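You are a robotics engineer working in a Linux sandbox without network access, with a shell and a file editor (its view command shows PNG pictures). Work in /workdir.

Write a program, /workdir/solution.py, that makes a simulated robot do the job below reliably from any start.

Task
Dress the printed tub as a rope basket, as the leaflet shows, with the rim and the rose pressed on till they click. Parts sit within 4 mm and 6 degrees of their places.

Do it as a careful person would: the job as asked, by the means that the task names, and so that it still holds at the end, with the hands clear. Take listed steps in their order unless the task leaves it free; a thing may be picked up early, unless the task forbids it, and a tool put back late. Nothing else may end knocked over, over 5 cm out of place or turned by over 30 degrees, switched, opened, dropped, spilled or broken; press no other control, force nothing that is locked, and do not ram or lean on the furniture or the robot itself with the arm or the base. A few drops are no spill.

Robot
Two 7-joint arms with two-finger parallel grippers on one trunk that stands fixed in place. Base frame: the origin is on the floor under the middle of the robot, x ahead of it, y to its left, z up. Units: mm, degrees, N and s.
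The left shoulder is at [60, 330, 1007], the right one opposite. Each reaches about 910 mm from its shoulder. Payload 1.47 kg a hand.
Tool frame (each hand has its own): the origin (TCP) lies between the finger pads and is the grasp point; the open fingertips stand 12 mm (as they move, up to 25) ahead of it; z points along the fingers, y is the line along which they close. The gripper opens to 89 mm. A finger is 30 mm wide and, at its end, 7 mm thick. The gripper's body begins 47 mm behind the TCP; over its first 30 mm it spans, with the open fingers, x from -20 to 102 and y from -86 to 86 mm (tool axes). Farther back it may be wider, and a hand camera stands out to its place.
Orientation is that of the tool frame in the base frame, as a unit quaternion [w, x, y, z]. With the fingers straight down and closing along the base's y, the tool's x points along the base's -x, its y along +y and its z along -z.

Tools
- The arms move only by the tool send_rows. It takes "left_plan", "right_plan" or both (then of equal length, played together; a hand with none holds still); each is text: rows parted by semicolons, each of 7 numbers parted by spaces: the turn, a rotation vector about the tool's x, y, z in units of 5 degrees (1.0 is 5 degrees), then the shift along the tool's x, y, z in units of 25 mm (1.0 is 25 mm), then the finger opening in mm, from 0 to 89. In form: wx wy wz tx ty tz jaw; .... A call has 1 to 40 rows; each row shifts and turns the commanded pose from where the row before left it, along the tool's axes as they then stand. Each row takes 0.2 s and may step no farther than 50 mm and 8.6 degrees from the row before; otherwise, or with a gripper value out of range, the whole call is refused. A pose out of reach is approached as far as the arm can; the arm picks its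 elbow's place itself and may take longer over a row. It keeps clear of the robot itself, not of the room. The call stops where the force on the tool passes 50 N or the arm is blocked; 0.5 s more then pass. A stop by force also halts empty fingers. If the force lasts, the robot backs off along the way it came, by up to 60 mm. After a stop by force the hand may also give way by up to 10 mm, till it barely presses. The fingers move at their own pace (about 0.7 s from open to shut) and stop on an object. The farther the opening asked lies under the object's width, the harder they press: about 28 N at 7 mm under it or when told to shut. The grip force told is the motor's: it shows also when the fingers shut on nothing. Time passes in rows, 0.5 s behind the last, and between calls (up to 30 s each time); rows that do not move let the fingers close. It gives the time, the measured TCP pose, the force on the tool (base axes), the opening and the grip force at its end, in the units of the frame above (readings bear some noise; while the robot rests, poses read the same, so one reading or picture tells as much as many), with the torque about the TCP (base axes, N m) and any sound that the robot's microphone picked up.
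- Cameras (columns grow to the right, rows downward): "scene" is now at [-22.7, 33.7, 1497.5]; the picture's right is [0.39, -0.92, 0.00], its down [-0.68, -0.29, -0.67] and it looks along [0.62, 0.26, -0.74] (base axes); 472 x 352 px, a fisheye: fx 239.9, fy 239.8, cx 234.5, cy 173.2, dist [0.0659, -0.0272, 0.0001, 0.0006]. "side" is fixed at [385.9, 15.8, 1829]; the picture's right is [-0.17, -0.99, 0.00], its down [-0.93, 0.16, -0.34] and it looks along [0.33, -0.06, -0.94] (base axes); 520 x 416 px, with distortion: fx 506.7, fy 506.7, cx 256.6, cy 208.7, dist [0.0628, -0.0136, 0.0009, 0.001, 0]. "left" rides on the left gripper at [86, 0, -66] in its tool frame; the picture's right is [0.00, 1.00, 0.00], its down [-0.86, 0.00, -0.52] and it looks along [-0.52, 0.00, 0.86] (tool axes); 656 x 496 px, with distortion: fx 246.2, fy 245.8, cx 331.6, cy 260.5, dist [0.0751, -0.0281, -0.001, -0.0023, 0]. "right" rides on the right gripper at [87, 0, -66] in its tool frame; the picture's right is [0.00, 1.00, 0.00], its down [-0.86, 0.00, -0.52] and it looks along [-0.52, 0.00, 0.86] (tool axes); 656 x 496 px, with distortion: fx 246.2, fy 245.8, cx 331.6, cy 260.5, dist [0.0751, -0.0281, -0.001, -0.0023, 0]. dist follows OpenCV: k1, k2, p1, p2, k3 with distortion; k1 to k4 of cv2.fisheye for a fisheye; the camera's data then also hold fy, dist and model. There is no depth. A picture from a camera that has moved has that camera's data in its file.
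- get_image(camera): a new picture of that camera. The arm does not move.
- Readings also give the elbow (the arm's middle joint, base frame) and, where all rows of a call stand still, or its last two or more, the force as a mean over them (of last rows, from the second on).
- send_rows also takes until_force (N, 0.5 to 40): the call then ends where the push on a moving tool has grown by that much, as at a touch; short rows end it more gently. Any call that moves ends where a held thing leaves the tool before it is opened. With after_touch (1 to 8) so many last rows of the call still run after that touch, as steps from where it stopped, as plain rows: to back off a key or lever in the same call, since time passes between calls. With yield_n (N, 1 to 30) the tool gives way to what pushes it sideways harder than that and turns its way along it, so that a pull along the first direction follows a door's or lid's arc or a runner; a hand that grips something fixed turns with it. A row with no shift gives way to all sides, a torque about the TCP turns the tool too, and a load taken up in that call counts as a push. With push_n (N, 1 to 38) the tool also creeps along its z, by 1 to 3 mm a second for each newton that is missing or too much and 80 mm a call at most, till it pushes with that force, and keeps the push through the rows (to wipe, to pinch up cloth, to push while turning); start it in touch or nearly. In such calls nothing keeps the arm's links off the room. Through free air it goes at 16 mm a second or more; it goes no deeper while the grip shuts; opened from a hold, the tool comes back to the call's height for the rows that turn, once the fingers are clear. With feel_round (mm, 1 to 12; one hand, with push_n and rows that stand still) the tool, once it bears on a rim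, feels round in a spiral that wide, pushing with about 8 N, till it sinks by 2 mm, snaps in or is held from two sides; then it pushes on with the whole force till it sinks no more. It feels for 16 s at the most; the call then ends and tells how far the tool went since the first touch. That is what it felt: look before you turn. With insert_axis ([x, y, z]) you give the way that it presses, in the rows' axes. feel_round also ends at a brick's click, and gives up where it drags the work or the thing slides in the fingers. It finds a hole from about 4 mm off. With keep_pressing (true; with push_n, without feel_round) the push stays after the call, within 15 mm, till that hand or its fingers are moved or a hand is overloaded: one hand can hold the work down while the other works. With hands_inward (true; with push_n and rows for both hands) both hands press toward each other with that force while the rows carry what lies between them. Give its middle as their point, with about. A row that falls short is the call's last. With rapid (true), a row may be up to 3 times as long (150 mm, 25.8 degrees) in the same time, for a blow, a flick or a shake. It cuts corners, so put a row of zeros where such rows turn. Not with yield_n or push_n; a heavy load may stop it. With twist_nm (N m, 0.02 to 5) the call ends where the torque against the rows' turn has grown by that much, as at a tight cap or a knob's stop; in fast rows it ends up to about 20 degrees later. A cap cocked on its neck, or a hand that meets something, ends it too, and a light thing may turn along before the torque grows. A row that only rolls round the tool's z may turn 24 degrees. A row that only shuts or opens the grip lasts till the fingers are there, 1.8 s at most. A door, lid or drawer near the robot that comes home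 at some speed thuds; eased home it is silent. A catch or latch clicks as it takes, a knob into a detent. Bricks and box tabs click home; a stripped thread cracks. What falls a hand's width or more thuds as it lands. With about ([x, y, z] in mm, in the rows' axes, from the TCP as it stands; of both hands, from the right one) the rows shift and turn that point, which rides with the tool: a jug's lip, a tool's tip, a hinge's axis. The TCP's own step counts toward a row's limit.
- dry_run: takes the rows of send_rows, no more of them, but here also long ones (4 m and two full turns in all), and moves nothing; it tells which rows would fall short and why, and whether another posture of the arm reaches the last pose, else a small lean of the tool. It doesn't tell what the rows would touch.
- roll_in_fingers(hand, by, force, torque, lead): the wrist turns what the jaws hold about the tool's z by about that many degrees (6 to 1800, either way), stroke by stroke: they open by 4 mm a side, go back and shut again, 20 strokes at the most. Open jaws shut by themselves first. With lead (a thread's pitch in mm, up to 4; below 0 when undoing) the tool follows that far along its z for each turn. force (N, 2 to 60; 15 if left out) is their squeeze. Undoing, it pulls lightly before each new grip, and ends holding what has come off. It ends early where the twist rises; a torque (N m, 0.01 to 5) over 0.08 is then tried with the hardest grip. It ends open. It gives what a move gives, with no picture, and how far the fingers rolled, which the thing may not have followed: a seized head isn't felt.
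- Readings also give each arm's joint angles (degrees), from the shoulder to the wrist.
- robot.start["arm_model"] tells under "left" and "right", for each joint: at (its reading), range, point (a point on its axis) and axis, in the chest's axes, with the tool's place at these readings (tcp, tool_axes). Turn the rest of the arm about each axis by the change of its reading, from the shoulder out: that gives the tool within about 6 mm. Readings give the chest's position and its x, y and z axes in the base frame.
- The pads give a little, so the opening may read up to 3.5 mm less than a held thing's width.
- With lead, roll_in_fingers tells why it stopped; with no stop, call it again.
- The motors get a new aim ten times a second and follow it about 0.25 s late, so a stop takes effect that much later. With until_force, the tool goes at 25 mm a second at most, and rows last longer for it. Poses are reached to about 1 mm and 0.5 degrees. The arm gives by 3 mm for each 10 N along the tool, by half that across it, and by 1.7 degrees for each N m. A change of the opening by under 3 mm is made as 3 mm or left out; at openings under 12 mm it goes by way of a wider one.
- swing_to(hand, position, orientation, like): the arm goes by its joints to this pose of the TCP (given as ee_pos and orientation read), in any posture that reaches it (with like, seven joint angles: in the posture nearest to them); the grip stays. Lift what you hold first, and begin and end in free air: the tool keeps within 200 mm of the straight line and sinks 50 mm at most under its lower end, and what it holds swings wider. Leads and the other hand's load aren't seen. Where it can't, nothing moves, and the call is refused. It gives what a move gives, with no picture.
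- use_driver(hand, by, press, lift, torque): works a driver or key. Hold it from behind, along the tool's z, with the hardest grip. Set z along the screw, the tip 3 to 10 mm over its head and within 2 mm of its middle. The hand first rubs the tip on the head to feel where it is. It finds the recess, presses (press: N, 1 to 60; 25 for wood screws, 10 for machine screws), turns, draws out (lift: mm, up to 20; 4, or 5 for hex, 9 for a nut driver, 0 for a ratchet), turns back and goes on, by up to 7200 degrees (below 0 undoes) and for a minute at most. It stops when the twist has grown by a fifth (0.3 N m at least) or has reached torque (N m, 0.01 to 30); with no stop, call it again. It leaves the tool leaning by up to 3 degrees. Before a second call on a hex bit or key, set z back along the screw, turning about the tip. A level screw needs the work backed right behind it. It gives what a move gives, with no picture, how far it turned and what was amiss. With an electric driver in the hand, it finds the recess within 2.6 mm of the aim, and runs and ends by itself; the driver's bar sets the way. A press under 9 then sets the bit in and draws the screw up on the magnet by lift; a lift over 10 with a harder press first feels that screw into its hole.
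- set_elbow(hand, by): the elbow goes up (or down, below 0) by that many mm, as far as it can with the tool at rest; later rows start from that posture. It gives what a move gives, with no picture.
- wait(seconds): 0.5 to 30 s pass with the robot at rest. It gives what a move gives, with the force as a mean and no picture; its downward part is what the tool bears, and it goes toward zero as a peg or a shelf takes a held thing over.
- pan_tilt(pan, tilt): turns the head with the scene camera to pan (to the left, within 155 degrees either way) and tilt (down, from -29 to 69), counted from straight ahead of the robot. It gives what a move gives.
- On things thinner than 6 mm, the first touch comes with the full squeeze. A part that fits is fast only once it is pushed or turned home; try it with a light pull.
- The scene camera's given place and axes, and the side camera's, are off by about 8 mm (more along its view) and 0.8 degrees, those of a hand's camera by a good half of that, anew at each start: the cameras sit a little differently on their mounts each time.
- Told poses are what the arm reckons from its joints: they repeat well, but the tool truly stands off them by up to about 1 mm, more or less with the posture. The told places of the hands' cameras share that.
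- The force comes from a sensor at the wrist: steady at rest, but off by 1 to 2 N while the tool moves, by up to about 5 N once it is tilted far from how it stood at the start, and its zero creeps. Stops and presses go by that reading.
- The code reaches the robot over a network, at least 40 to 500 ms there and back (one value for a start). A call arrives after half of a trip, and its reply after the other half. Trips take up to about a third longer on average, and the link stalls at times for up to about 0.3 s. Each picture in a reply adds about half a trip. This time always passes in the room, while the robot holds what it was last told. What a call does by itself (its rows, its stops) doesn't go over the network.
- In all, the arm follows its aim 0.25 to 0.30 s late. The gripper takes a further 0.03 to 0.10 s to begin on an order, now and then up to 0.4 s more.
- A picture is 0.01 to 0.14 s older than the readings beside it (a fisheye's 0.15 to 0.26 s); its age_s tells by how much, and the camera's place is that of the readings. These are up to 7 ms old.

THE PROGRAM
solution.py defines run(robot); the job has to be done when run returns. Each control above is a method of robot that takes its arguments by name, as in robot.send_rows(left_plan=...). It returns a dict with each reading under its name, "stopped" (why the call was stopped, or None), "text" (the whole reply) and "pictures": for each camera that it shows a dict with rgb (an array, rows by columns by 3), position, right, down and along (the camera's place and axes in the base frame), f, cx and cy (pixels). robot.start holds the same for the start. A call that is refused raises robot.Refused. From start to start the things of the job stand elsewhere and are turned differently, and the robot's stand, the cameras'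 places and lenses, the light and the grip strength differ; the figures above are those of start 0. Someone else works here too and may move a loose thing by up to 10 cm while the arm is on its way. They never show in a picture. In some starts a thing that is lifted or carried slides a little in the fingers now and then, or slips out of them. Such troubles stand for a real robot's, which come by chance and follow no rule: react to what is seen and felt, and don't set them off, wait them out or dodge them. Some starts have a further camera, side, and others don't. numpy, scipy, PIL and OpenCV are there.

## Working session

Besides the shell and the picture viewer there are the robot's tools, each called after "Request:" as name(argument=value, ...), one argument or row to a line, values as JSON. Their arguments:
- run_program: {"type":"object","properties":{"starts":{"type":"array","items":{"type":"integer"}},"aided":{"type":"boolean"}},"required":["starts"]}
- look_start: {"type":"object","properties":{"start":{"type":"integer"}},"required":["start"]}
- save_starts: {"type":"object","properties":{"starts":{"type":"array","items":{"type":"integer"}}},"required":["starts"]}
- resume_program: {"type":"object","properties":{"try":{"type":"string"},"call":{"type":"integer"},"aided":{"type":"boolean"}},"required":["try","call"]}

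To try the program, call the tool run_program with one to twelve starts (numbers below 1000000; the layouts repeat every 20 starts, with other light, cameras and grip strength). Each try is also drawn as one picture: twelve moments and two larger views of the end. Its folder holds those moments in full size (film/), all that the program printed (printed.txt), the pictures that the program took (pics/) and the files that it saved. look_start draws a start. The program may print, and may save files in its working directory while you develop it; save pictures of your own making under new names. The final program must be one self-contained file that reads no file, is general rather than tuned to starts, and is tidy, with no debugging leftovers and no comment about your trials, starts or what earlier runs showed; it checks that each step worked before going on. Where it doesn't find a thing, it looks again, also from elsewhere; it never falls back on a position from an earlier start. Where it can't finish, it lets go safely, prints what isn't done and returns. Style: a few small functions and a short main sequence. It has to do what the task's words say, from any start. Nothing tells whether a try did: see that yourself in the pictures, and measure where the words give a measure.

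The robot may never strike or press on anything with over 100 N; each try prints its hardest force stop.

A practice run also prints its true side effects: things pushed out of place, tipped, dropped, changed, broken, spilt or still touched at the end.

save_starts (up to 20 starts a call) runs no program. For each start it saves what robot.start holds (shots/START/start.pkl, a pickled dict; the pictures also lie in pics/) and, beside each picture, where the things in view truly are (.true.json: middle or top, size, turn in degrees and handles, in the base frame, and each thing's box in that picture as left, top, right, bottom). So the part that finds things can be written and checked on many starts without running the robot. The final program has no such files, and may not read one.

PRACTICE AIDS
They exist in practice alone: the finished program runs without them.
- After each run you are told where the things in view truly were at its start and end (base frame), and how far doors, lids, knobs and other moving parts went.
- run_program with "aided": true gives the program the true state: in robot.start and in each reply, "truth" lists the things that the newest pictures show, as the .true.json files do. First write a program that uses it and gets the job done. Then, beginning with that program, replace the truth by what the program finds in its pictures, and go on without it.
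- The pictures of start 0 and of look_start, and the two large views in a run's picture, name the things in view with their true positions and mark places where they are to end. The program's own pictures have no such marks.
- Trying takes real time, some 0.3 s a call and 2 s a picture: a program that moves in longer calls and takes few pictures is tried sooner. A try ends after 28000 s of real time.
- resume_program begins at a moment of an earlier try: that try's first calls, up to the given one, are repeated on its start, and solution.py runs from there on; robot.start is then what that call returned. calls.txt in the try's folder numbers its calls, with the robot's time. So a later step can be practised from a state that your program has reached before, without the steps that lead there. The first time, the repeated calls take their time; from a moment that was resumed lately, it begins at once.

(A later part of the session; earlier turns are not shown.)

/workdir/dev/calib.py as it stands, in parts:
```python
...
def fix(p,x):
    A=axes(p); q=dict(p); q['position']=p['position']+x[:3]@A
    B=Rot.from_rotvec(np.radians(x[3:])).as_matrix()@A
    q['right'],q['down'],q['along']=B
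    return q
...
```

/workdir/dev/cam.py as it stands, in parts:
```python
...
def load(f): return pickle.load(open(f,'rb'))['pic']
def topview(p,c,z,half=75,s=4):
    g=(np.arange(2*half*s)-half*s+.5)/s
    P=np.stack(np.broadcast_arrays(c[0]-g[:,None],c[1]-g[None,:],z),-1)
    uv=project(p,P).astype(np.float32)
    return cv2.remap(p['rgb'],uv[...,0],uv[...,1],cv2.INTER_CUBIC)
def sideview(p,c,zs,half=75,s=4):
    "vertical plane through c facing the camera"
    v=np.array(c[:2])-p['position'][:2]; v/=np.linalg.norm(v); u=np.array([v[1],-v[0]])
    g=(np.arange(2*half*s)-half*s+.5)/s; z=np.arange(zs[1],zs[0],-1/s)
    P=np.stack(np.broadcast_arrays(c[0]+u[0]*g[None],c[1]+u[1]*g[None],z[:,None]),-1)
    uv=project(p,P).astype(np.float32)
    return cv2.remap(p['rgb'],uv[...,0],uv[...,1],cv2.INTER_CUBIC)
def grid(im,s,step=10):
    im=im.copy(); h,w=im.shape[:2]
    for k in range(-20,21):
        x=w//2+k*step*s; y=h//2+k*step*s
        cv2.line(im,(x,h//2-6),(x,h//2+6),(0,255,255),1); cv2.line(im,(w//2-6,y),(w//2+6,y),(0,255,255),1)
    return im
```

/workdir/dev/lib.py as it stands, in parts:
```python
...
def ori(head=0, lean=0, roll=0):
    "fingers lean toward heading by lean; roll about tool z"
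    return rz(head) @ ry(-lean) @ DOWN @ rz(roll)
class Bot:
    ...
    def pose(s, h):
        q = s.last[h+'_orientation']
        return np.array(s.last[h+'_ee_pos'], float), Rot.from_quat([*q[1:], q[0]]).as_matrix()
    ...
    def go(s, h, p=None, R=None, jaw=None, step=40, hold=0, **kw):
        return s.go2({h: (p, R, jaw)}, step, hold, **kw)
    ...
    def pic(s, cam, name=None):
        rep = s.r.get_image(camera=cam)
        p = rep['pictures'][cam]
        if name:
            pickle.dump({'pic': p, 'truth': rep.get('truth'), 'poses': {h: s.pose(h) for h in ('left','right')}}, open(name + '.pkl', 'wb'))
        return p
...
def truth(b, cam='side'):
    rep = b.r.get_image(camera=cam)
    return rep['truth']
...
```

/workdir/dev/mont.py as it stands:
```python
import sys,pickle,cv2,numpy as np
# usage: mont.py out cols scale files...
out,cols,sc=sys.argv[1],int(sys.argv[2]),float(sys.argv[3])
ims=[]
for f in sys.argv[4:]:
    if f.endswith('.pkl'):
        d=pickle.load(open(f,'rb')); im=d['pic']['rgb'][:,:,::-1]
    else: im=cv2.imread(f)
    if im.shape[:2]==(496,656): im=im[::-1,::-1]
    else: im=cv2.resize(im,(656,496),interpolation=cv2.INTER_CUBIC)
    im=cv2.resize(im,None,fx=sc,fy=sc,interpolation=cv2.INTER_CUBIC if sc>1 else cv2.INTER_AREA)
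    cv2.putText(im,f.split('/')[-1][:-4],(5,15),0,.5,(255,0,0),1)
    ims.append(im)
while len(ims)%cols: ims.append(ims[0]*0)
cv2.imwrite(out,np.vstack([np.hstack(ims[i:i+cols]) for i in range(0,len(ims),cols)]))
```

View /workdir/v/a.png

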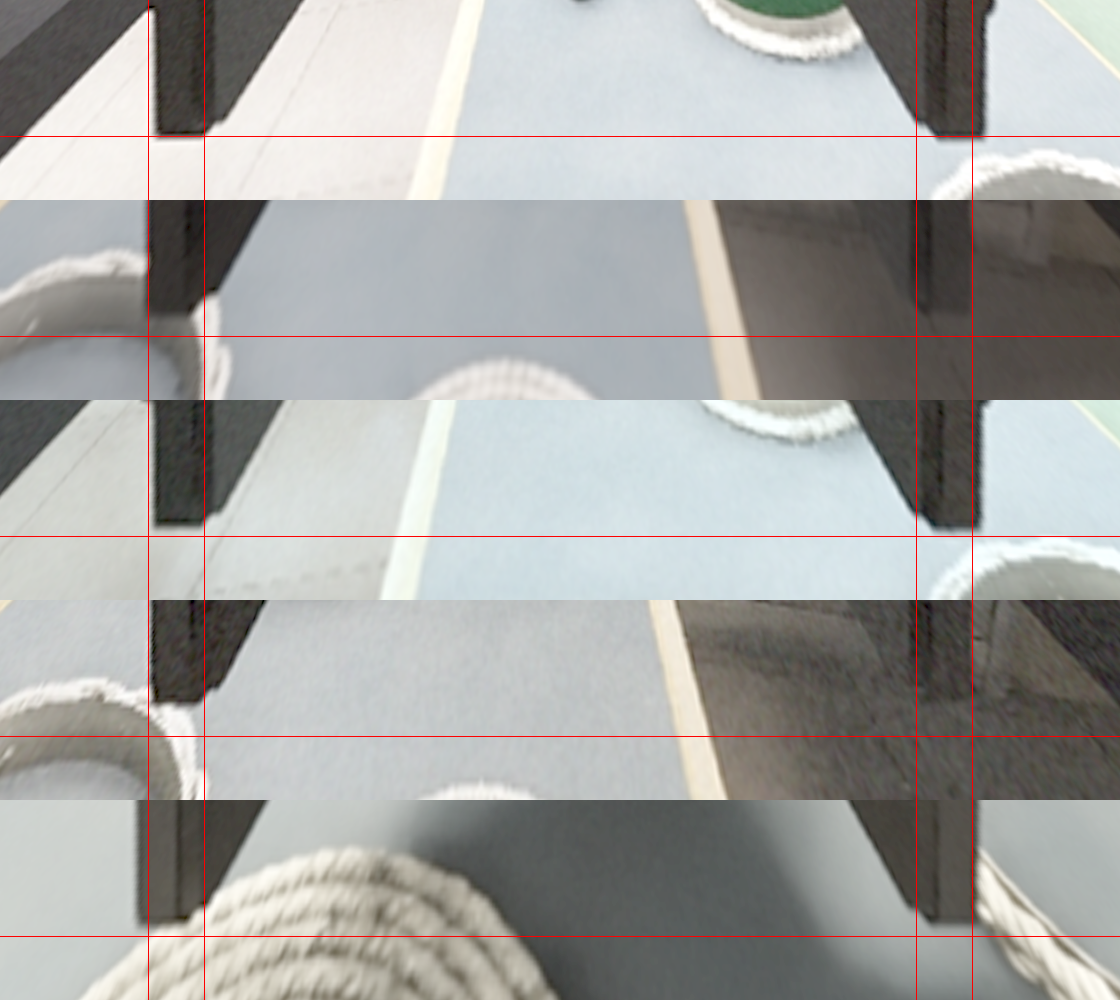

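```bash
cd /workdir/dev; cat > /tmp/rel.py <<'E'
import sys; sys.path.insert(0,'/workdir/dev')
from cam import *; import glob
from scipy.spatial.transform import Rotation as Rot
np.set_printoptions(precision=2,suppress=True,linewidth=160)
for s in (0,1,2,3,4,20,21):
    st=pickle.load(open(f'/workdir/shots/{s}/start.pkl','rb')); o=[]
    for h in ('left','right'):
        q=st[h+'_orientation']; R=Rot.from_quat([*q[1:],q[0]]).as_matrix(); p=st['pictures'][h]
        o+=[(p['position']-st[h+'_ee_pos'])@R,np.degrees(np.arcsin(p['along']@R))]
    print(s,*o)
for f in sorted(glob.glob('/workdir/runs/006_start0/cal_*')+glob.glob('/workdir/runs/011_start2/c[0-5].pkl')):
    d=pickle.load(open(f,'rb')); h='left' if 'left' in f else 'right'; p,R=d['poses'][h]
    print(f[-20:],(d['pic']['position']-p)@R,np.degrees(np.arcsin(d['pic']['along']@R)),np.degrees(np.arcsin(d['pic']['right']@R))[0].round(2))
E
python3 /tmp/rel.py
```

```text
0 [ 86.6   -0.17 -64.6 ] [-31.14   0.02  58.86] [ 86.1    0.83 -66.5 ] [-31.21  -0.02  58.79]
1 [ 86.43   0.3  -64.73] [-31.14  -0.05  58.87] [ 86.1    0.43 -66.8 ] [-31.12  -0.04  58.87]
2 [ 86.33   0.3  -64.93] [-31.31  -0.03  58.69] [ 86.1   0.5 -66.3] [-31.22   0.02  58.77]
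3 [ 86.6  -0.1 -64.5] [-31.1    0.02  58.89] [ 84.4   -0.57 -62.1 ] [-31.06   0.07  58.94]
4 [ 86.2   0.3 -64.5] [-31.08   0.    58.91] [ 85.6   -0.01 -66.9 ] [-31.04   0.08  58.96]
20 [ 86.2    0.13 -64.9 ] [-31.16   0.05  58.85] [ 85.7  -0.4 -66.9] [-31.16   0.02  58.84]
21 [ 86.3   0.  -65. ] [-31.06   0.05  58.94] [ 86.5   -0.77 -66.5 ] [-31.12   0.08  58.87]
tart0/cal_left_0.pkl [ 86.4   0.  -64.5] [-31.21  -0.06  58.78] 0.04
tart0/cal_left_1.pkl [ 85.73   0.16 -64.64] [-31.09  -0.03  58.92] -0.03
tart0/cal_left_2.pkl [ 86.36   0.4  -64.4 ] [-31.23   0.11  58.76] 0.05
tart0/cal_left_3.pkl [ 85.68   0.41 -64.91] [-31.13   0.02  58.86] -0.0
tart0/cal_left_4.pkl [ 86.01   0.4  -64.84] [-31.17  -0.11  58.84] -0.07
tart0/cal_left_5.pkl [ 85.73  -0.11 -64.73] [-31.03  -0.09  58.97] 0.02
art0/cal_right_0.pkl [ 87.38   0.35 -66.81] [-31.1    0.13  58.9 ] 0.08
art0/cal_right_1.pkl [ 87.44  -0.8  -66.68] [-31.14   0.04  58.85] 0.01
art0/cal_right_2.pkl [ 85.99  -0.28 -66.66] [-31.05  -0.09  58.95] -0.06
art0/cal_right_3.pkl [ 87.67  -0.05 -66.31] [-31.04   0.05  58.95] 0.06
art0/cal_right_4.pkl [ 86.39   1.17 -66.84] [-31.2   -0.06  58.79] -0.01
art0/cal_right_5.pkl [ 87.82   0.75 -66.19] [-31.28   0.    58.72] -0.08
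ns/011_start2/c0.pkl [ 86.7   -0.42 -66.69] [-31.    -0.06  59.  ] -0.04
ns/011_start2/c1.pkl [ 85.91  -0.03 -66.44] [-31.12  -0.05  58.88] 0.01
ns/011_start2/c2.pkl [ 86.04  -0.06 -66.67] [-31.1   -0.16  58.91] -0.03
ns/011_start2/c3.pkl [ 86.71  -0.53 -66.53] [-31.    -0.06  59.  ] -0.05
ns/011_start2/c4.pkl [ 87.38   0.42 -66.83] [-31.19   0.08  58.81] 0.01
ns/011_start2/c5.pkl [ 86.3    0.67 -66.46] [-31.18   0.03  58.83] 0.04/tmp/rel.py:13: RuntimeWarning: invalid value encountered in arcsin
  print(f[-20:],(d['pic']['position']-p)@R,np.degrees(np.arcsin(d['pic']['along']@R)),np.degrees(np.arcsin(d['pic']['right']@R))[0].round(2))
```

```bash
cd /workdir/dev; cat > /tmp/dm.py <<'E'
import sys; sys.path.insert(0,'/workdir/dev')
from fit0 import *
R='/workdir/runs/'
x=pickle.load(open('/tmp/x.pkl','rb'))[30:].reshape(-1,9)
def L(f,g=4):
    q=fix(load(R+f+'.pkl'),x[g,:6]); q['position']=q['position']+x[g,6:]; return q
g=lambda im:(255*(im/255.)**.6).astype(np.uint8)
def sv(f,c,z0,half,s,gr=4):
    im=g(sideview(L(f,gr),c,(z0,z0+2*half),half,s))[:2*half*s]; return grid(im,s,5)
a=[sv('010_start2/roseside',(587,-20),739,25,10),sv('011_start2/c6',(587,-20),739,25,10),grid(g(topview(L('011_start2/c7'),(587,-20),772,25,10)),10,5),
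   sv('010_start2/lidside',(619,-138),739,25,10),sv('010_start2/roseside',(619,-138),724,50,5),sv('004_start0/tub_side',(712,0),834,50,5,1)]
a[5]=sv('004_start0/tub_side',(712,0),822,62,4,1); a[5]=cv2.copyMakeBorder(a[5],2,2,2,2,0)
cv2.imwrite('/workdir/v/a.png',np.vstack([np.hstack(a[:3]),np.hstack(a[3:])])[:,:,::-1])
E
python3 /tmp/dm.py
```

```text
(no output)
```

View /workdir/v/a.png

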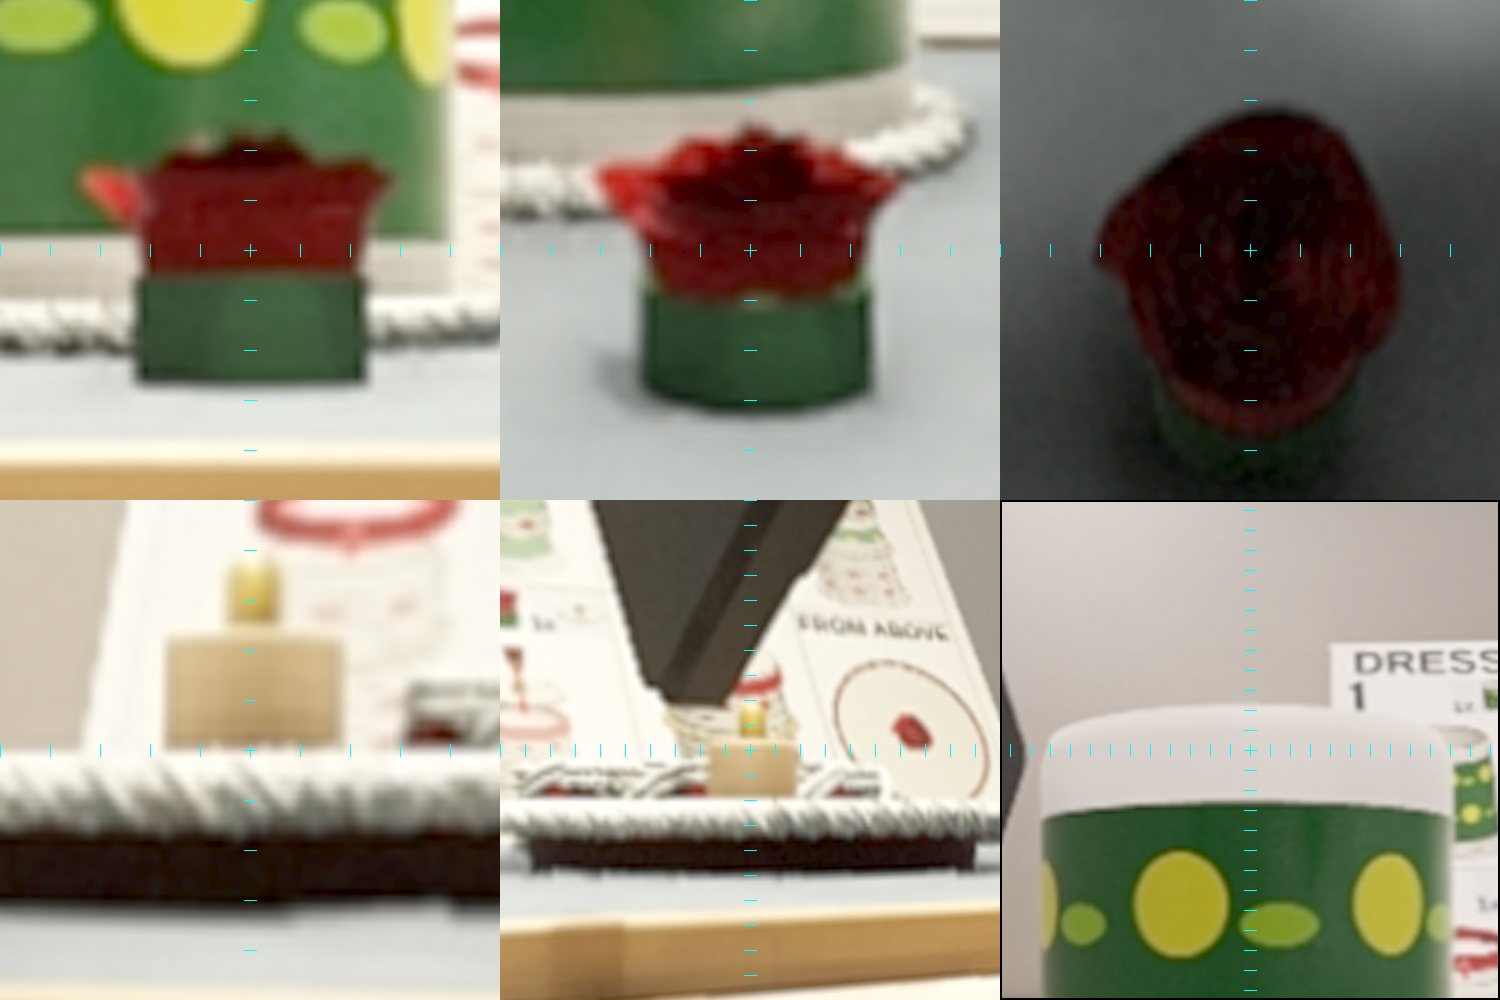

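```bash
cd /workdir/dev; tail -4 ../runs/011_start2/calls.txt; cat > e7.py <<'E'
def find(b,name,cam='side'):
    c=[t for t in truth(b,cam) if name in t['name'] and 'board' not in t['name']]
    for t in c: print('      ',t['name'],t['centre'],t['yaw'],t['tilt'],t['foot_top_z'])
    return np.array(c[0]['centre']) if c else None
def up(b,h,d,step=15):
    b.go(h,b.pose(h)[0]+[0,0,d],step=step,hold=1,quiet=True)
def run(robot):
    b = Bot(robot); h='right'; Q=dict(quiet=True)
    R=ori(0,14,0); tip=R@[0,0,24.5]
    b.go(h,[560,-120,860],R,jaw=40,**Q)
    c=find(b,'lid',h); c[2]=749
    b.go(h,c+[0,0,60]-tip,R,hold=2,**Q); b.pic(h,'lidpre')
    b.go(h,c+[0,0,17]-tip,R,step=15,hold=2)
    b.go(h,jaw=0,hold=3); b.pic(h,'lidgrip')
    up(b,h,150); find(b,'lid',h)
    t=find(b,'printed',h); t[2]=881
    b.go(h,t+[0,0,17+20]-tip,R,hold=2); b.pic(h,'lidover'); find(b,'lid',h)
    b.go(h,t+[0,0,17-5]-tip,R,step=2,until_force=4); find(b,'lid',h)
    b.go(h,jaw=36,hold=2); up(b,h,40); find(b,'lid',h)
    c=find(b,'rose'); 
    c=np.array([587,-20,749.])
    b.go(h,c+[0,0,190]-tip,R,jaw=50,**Q)
    b.go(h,c+[0,0,60]-tip,R,hold=2,**Q); b.pic(h,'rosepre'); c=find(b,'rose',h); c[2]=749
    b.go(h,c+[0,0,6]-tip,R,step=15,hold=2)
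    b.go(h,jaw=0,hold=3); b.pic(h,'rosegrip')
    up(b,h,175); find(b,'rose',h)
    t=find(b,'lid',h); t[2]=905
    b.go(h,t+[0,0,6+18]-tip,R,hold=2); b.pic(h,'roseover'); find(b,'rose',h)
    b.go(h,t+[0,0,6-5]-tip,R,step=1,until_force=3); find(b,'rose',h)
    for i in range(8):
        r=b.go(h,b.pose(h)[0]-[0,0,4],R,step=2,hold=1)
        if 'heard' in r['text']: break
    find(b,'rose',h)
    b.go(h,b.pose(h)[0]+[0,0,4*(i+1)],R,step=4,hold=1)
    b.go(h,jaw=45,hold=2); up(b,h,40); b.pic(h,'done'); find(b,'rose',h); find(b,'lid',h)
E
cat lib.py e7.py > ../solution.py
```

```text
61 80.2 s get_image
62 82.7 s send_rows
63 82.7 s get_image
64 82.8 s get_image
```

Request:
resume_program(
  try="runs/011_start2",
  call=62,
  aided=true,
)

```text
start 2: the program ran to its end; ended at 130 s after 46 calls; force stops 0; side effects: none; picture: runs/012_start2/film.png
truly, at the start (base frame, mm): printed tub middle [712.0, 0.0, 816.0], turned -90.0 degrees; braid hoop middle [602.0, 190.0, 761.0], turned -90.0 degrees; braid hoop middle [752.0, -190.0, 761.0], turned -90.0 degrees; plait hoop middle [602.0, 340.0, 755.0], turned -90.0 degrees; pearl hoop middle [752.0, -340.0, 756.0], turned -90.0 degrees; plait hoop middle [602.0, -340.0, 755.0], turned -90.0 degrees; braid hoop middle [752.0, 190.0, 761.0], turned -90.0 degrees; coiled tub lid middle [602.0, -190.0, 765.0], turned -90.0 degrees; satin rim middle [752.0, 340.0, 757.0], turned -90.0 degrees; rose knob middle [587.0, -20.0, 762.0], turned -90.0 degrees; grey work board middle [677.0, 0.0, 744.0], turned -90.0 degrees
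truly, at the end (base frame, mm): printed tub middle [714.0, 3.0, 816.0], turned -90.0 degrees; braid hoop middle [602.0, 190.0, 761.0], turned -90.0 degrees; braid hoop middle [752.0, -190.0, 761.0], turned -90.0 degrees; plait hoop middle [602.0, 340.0, 755.0], turned -90.0 degrees; pearl hoop middle [752.0, -340.0, 756.0], turned -90.0 degrees; plait hoop middle [602.0, -340.0, 755.0], turned -90.0 degrees; braid hoop middle [752.0, 190.0, 761.0], turned -90.0 degrees; coiled tub lid middle [715.0, 2.0, 896.0], turned -93.0 degrees; satin rim middle [714.0, 3.0, 879.0], turned -90.0 degrees; rose knob middle [715.0, 2.0, 919.0], turned -90.0 degrees; grey work board middle [677.0, 0.0, 744.0], turned -90.0 degrees; leaflet middle [986.0, -238.0, 873.0], turned -91.0 degrees
coiled tub lid [716.0, 2.0, 916.0] -94.0 0 [899.0, 932.0]
t97.8 right at [708.7   3.4 922.9] err [ 0.63 -0.6   6.13] 0.4deg F [-0.3, -0.2, 0.8] T [-0.05, -0.04, -0.02] w 17.6 28.6 stop stopped in row 13 (right hand): the force on the tool change []
       coiled tub lid [715.0, 3.0, 896.0] -94.0 0 [880.0, 913.0]
t99.3 right at [708.7   3.4 922.9] err [0. 0. 0.] 0.1deg F [0.2, 0.0, -0.1] T [0.01, 0.01, 0.0] w 36.4 0.0 stop  []
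       coiled tub lid [715.0, 3.0, 896.0] -94.0 0 [880.0, 912.0]
       rose knob [587.0, -20.0, 762.0] -90.0 0 [749.0, 776.0]
       rose knob [587.0, -20.0, 762.0] -90.0 0 [749.0, 776.0]
t106.3 right at [581.8 -20.  779.2] err [0.73 0.   0.43] 0.4deg F [0.5, 0.0, -0.4] T [0.02, 0.05, -0.01] w 50.4 0.1 stop  []
t108.2 right at [581.9 -20.  779.3] err [0.1 0.  0.1] 0.0deg F [0.4, 0.0, -0.3] T [0.0, 0.04, 0.0] w 31.2 28.4 stop  []
       rose knob [587.0, -20.0, 938.0] -90.0 0 [924.0, 951.0]
       coiled tub lid [715.0, 3.0, 896.0] -94.0 0 [880.0, 912.0]
t113.5 right at [709.2   2.7 952. ] err [ 0.13 -0.3  -0.77] 0.3deg F [0.2, -0.1, -0.2] T [0.01, 0.02, -0.01] w 31.2 27.7 stop  []
       rose knob [715.0, 2.0, 935.0] -90.0 1 [922.0, 949.0]
t118.4 right at [709.9   3.1 936.8] err [0.83 0.1  7.03] 0.3deg F [0.4, 0.0, 0.9] T [0.02, 0.07, 0.0] w 31.2 27.6 stop stopped in row 21 (right hand): the force on the tool change []
       rose knob [715.0, 2.0, 920.0] -90.0 1 [906.0, 934.0]
t119.8 right at [710.4   3.2 936.5] err [0.5 0.1 3.7] 0.4deg F [-0.7, -0.4, 4.9] T [-0.04, 0.07, -0.02] w 31.2 28.2 stop  []
t121.0 right at [710.3   3.3 936.4] err [-0.1  0.1  3.9] 0.7deg F [-0.2, -0.6, 8.9] T [-0.03, 0.03, -0.01] w 31.2 27.1 stop  []
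t122.2 right at [710.6   3.9 936.1] err [0.3 0.6 3.7] 0.3deg F [-1.3, -1.4, 13.2] T [-0.01, 0.03, -0.02] w 31.2 28.6 stop  []
t123.4 right at [710.6   3.6 936. ] err [ 0.  -0.3  3.9] 0.3deg F [-0.9, -0.5, 16.0] T [0.02, -0.03, 0.0] w 31.2 27.2 stop  []
t124.6 right at [710.9   3.8 935.2] err [0.3 0.2 3.2] 0.4deg F [-4.0, -2.2, 19.5] T [0.02, 0.02, 0.0] w 31.2 27.6 stop  ['heard: snap']
       rose knob [716.0, 3.0, 919.0] -90.0 0 [905.0, 932.0]
t126.5 right at [709.8   3.2 936.5] err [ -1.1  -0.6 -18.7] 1.3deg F [0.2, 0.1, 0.2] T [0.09, 0.02, 0.0] w 31.2 28.3 stop  []
t127.9 right at [709.9   3.1 936.5] err [ 0.1 -0.1  0. ] 0.0deg F [0.1, -0.2, 0.0] T [0.03, 0.02, 0.0] w 45.2 0.1 stop  []
       rose knob [715.0, 2.0, 919.0] -90.0 0 [905.0, 932.0]
       coiled tub lid [715.0, 2.0, 896.0] -93.0 0 [880.0, 912.0]
```

```bash
cd /workdir; R=runs/012_start2; head -8 $R/printed.txt | cut -c1-150; python3 dev/mont.py v/a.png 4 .72 $R/{lidpre,lidgrip,lidover,rosepre,rosegrip,roseover,done}.pkl $(ls $R/film/* | tail -1)
```

```text
       coiled tub lid [619.0, -138.0, 765.0] -90.0 0 [749.0, 781.0]
t87.5 right at [ 612.9 -137.4  789.7] err [-0.17  0.6  -0.07] 0.5deg F [0.2, 0.0, -0.2] T [0.0, 0.02, 0.0] w 40.0 0.1 stop  []
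t89.3 right at [ 613.3 -137.7  790.5] err [ 0.4 -0.3  0.8] 0.1deg F [1.3, -0.8, 2.5] T [0.01, 0.0, -0.01] w 17.6 27.7 stop  []
       coiled tub lid [620.0, -138.0, 914.0] -90.0 0 [898.0, 930.0]
       printed tub [714.0, 4.0, 816.0] -90.0 0 [749.0, 884.0]
t94.5 right at [708.9   3.4 941.9] err [ 0.83 -0.6   0.13] 0.2deg F [0.1, -0.2, -0.7] T [0.04, 0.0, 0.0] w 17.6 28.4 stop  []
       coiled tub lid [716.0, 2.0, 916.0] -94.0 0 [899.0, 932.0]
t97.8 right at [708.7   3.4 922.9] err [ 0.63 -0.6   6.13] 0.4deg F [-0.3, -0.2, 0.8] T [-0.05, -0.04, -0.02] w 17.6 28.6 stop stopped in row 13 (righ
```

View /workdir/v/a.png

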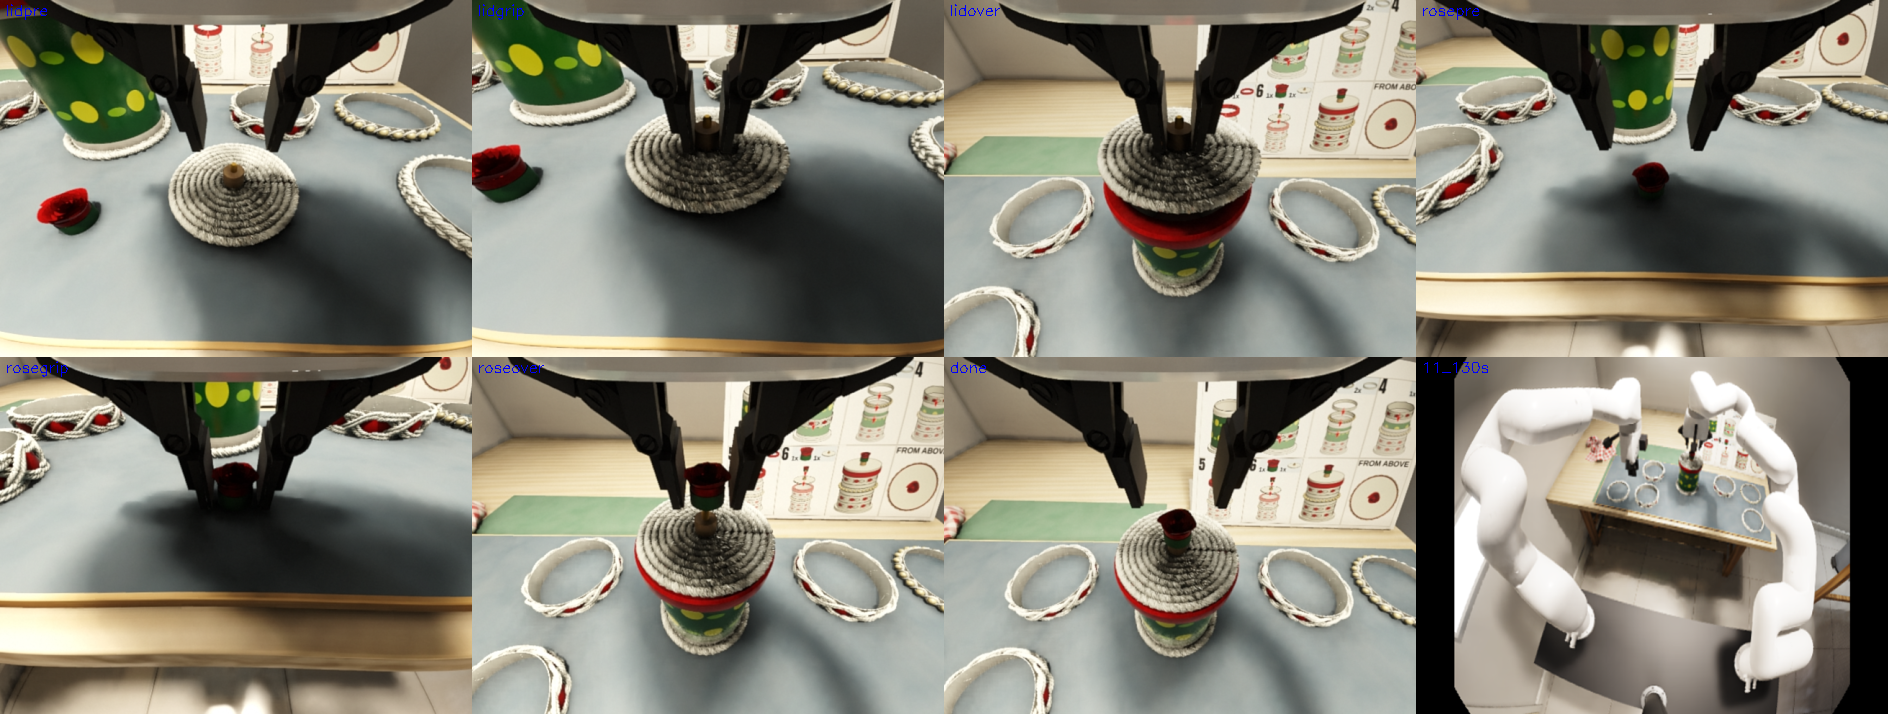

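```bash
cd /workdir; ls; ls dev runs shots; cat dev/lib.py; cat dev/cam.py
```

```text
dev
pics
runs
shots
solution.py
start0
v
dev:
calib.py
cam.py
e1.py
e2.py
e3.py
e4.py
e5.py
e6.py
e7.py
fing.py
fit0.py
fit1.py
kin.py
lib.py
mont.py

runs:
002_start5
004_start0
005_start1
006_start0
007_start0
008_start1
009_start2
010_start2
011_start2
012_start2

shots:
0
1
10
1005
103
11
12
13
14
15
16
17
18
19
2
20
20006
21
3
300007
4
42
5
504
6
7
777
8
9
999988
import numpy as np, cv2, pickle
from scipy.spatial.transform import Rotation as Rot
np.set_printoptions(precision=2, suppress=True, linewidth=160)
DOWN = np.diag([-1., 1, -1])
def rz(a): return Rot.from_euler('z', a, degrees=True).as_matrix()
def ry(a): return Rot.from_euler('y', a, degrees=True).as_matrix()
def rx(a): return Rot.from_euler('x', a, degrees=True).as_matrix()
def ori(head=0, lean=0, roll=0):
    "fingers lean toward heading by lean; roll about tool z"
    return rz(head) @ ry(-lean) @ DOWN @ rz(roll)
class Bot:
    def __init__(s, robot):
        s.r = robot; s.last = dict(robot.start); s.jaw = {h: 89 if s.last[h+'_gripper_width']>85 else 0 for h in ('left','right')}
        s.n = 0
    def pose(s, h):
        q = s.last[h+'_orientation']
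        return np.array(s.last[h+'_ee_pos'], float), Rot.from_quat([*q[1:], q[0]]).as_matrix()
    def upd(s, rep):
        s.last.update(rep); return rep
    def rows(s, h, p1, R1, jaw, n):
        p, R = s.pose(h)
        w = Rot.from_matrix(R.T @ R1).as_rotvec() / n
        d = (np.array(p1) - p) / n
        out = []
        for i in range(n):
            out.append(' '.join('%.4f' % v for v in [*np.degrees(w) / 5, *(R.T @ d) / 25, jaw]))
            R = R @ Rot.from_rotvec(w).as_matrix()
        return out
    def count(s, h, p1, R1, step, turn=8):
        p, R = s.pose(h)
        return max(1, int(np.ceil(np.linalg.norm(p1 - p) / step)), int(np.ceil(np.degrees(Rot.from_matrix(R.T @ R1).magnitude()) / turn)))
    def go(s, h, p=None, R=None, jaw=None, step=40, hold=0, **kw):
        return s.go2({h: (p, R, jaw)}, step, hold, **kw)
    def go2(s, tg, step=40, hold=0, quiet=False, **kw):
        T = {}
        for h, (p, R, jaw) in tg.items():
            p0, R0 = s.pose(h)
            if jaw is not None: s.jaw[h] = jaw
            T[h] = (p0 if p is None else np.array(p, float), R0 if R is None else R)
        n = min(40 - hold, max(s.count(h, *T[h], step) for h in T))
        plans = {h + '_plan': '; '.join(s.rows(h, *T[h], s.jaw[h], n) + ['0 0 0 0 0 0 %g' % s.jaw[h]] * hold) for h in T}
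        rep = s.upd(s.r.send_rows(**plans, **kw))
        for h in T:
            p, R = s.pose(h)
            if not quiet: print('t%.1f' % rep['time'], h, 'at', p, 'err', p - T[h][0], '%.1fdeg' % np.degrees(Rot.from_matrix(R.T @ T[h][1]).magnitude()), 'F', rep[h+'_contact_force'], 'T', rep[h+'_wrist_torque'], 'w', rep[h+'_gripper_width'], rep[h+'_grasp_force'], 'stop', (rep['stopped'] or '')[:60], [l[:150] for l in extra(rep) if not l.startswith('stopped')])
        return rep
    def pic(s, cam, name=None):
        rep = s.r.get_image(camera=cam)
        p = rep['pictures'][cam]
        if name:
            pickle.dump({'pic': p, 'truth': rep.get('truth'), 'poses': {h: s.pose(h) for h in ('left','right')}}, open(name + '.pkl', 'wb'))
        return p
def extra(rep):
    return [l for l in rep['text'].split('\n') if not l.startswith(('time', 'left_', 'right_', 'chest', 'head', 'left joints', 'right joints'))]

def truth(b, cam='side'):
    rep = b.r.get_image(camera=cam)
    return rep['truth']
def show(T, names=None):
    for t in T:
        if names is None or any(n in t['name'] for n in names): print('   ', t['name'], t['centre'], 'yaw', t['yaw'], 'tilt', t['tilt'], t['foot_top_z'])
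def quat(R):
    q = Rot.from_matrix(R).as_quat(); return [float(q[3]), *map(float, q[:3])]
def home(b, h):
    sg = 1 if h == 'left' else -1
    b.upd(b.r.swing_to(hand=h, position=[450, 330 * sg, 1030], orientation=quat(ori(0, 0, -90 * sg)), like=[11, -17, -10, 128, -3, 68, -87]))
    print(h, b.last[h + '_joint angles'], b.last['time'])
import numpy as np, cv2, pickle
def axes(p): return np.array([p['right'],p['down'],p['along']],float)
def project(p, P):
    c=(np.asarray(P,float)-p['position'])@axes(p).T
    x,y=c[...,0]/c[...,2],c[...,1]/c[...,2]
    k=p['dist']
    if p['model']=='fisheye':
        r=np.hypot(x,y)+1e-12; t=np.arctan2(np.hypot(c[...,0],c[...,1]),c[...,2])
        s=t*(1+k[0]*t**2+k[1]*t**4+k[2]*t**6+k[3]*t**8)/r; xd,yd=x*s,y*s
    else:
        r2=x*x+y*y; s=1+k[0]*r2+k[1]*r2**2+k[4]*r2**3
        xd=x*s+2*k[2]*x*y+k[3]*(r2+2*x*x); yd=y*s+k[2]*(r2+2*y*y)+2*k[3]*x*y
    return np.stack([p['f']*xd+p['cx'],p['fy']*yd+p['cy']],-1)
def rays(p, uv):
    K=np.array([[p['f'],0,p['cx']],[0,p['fy'],p['cy']],[0,0,1]])
    uv=np.asarray(uv,float).reshape(-1,1,2)
    n=(cv2.fisheye.undistortPoints(uv,K,np.array(p['dist'])) if p['model']=='fisheye' else cv2.undistortPointsIter(uv,K,np.array(p['dist']),None,None,(3,50,1e-9)))[:,0]
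    d=np.c_[n,np.ones(len(n))]@axes(p)
    return d/np.linalg.norm(d,axis=1)[:,None]
def onz(p,uv,z):
    d=rays(p,uv); return p['position']+d*((z-p['position'][2])/d[:,2])[:,None]
def circ(c,r,z,n=180):
    a=np.linspace(0,2*np.pi,n); return np.c_[c[0]+r*np.cos(a),c[1]+r*np.sin(a),np.full(n,z)]
def load(f): return pickle.load(open(f,'rb'))['pic']
def topview(p,c,z,half=75,s=4):
    g=(np.arange(2*half*s)-half*s+.5)/s
    P=np.stack(np.broadcast_arrays(c[0]-g[:,None],c[1]-g[None,:],z),-1)
    uv=project(p,P).astype(np.float32)
    return cv2.remap(p['rgb'],uv[...,0],uv[...,1],cv2.INTER_CUBIC)
def sideview(p,c,zs,half=75,s=4):
    "vertical plane through c facing the camera"
    v=np.array(c[:2])-p['position'][:2]; v/=np.linalg.norm(v); u=np.array([v[1],-v[0]])
    g=(np.arange(2*half*s)-half*s+.5)/s; z=np.arange(zs[1],zs[0],-1/s)
    P=np.stack(np.broadcast_arrays(c[0]+u[0]*g[None],c[1]+u[1]*g[None],z[:,None]),-1)
    uv=project(p,P).astype(np.float32)
    return cv2.remap(p['rgb'],uv[...,0],uv[...,1],cv2.INTER_CUBIC)
def grid(im,s,step=10):
    im=im.copy(); h,w=im.shape[:2]
    for k in range(-20,21):
        x=w//2+k*step*s; y=h//2+k*step*s
        cv2.line(im,(x,h//2-6),(x,h//2+6),(0,255,255),1); cv2.line(im,(w//2-6,y),(w//2+6,y),(0,255,255),1)
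    return im
```

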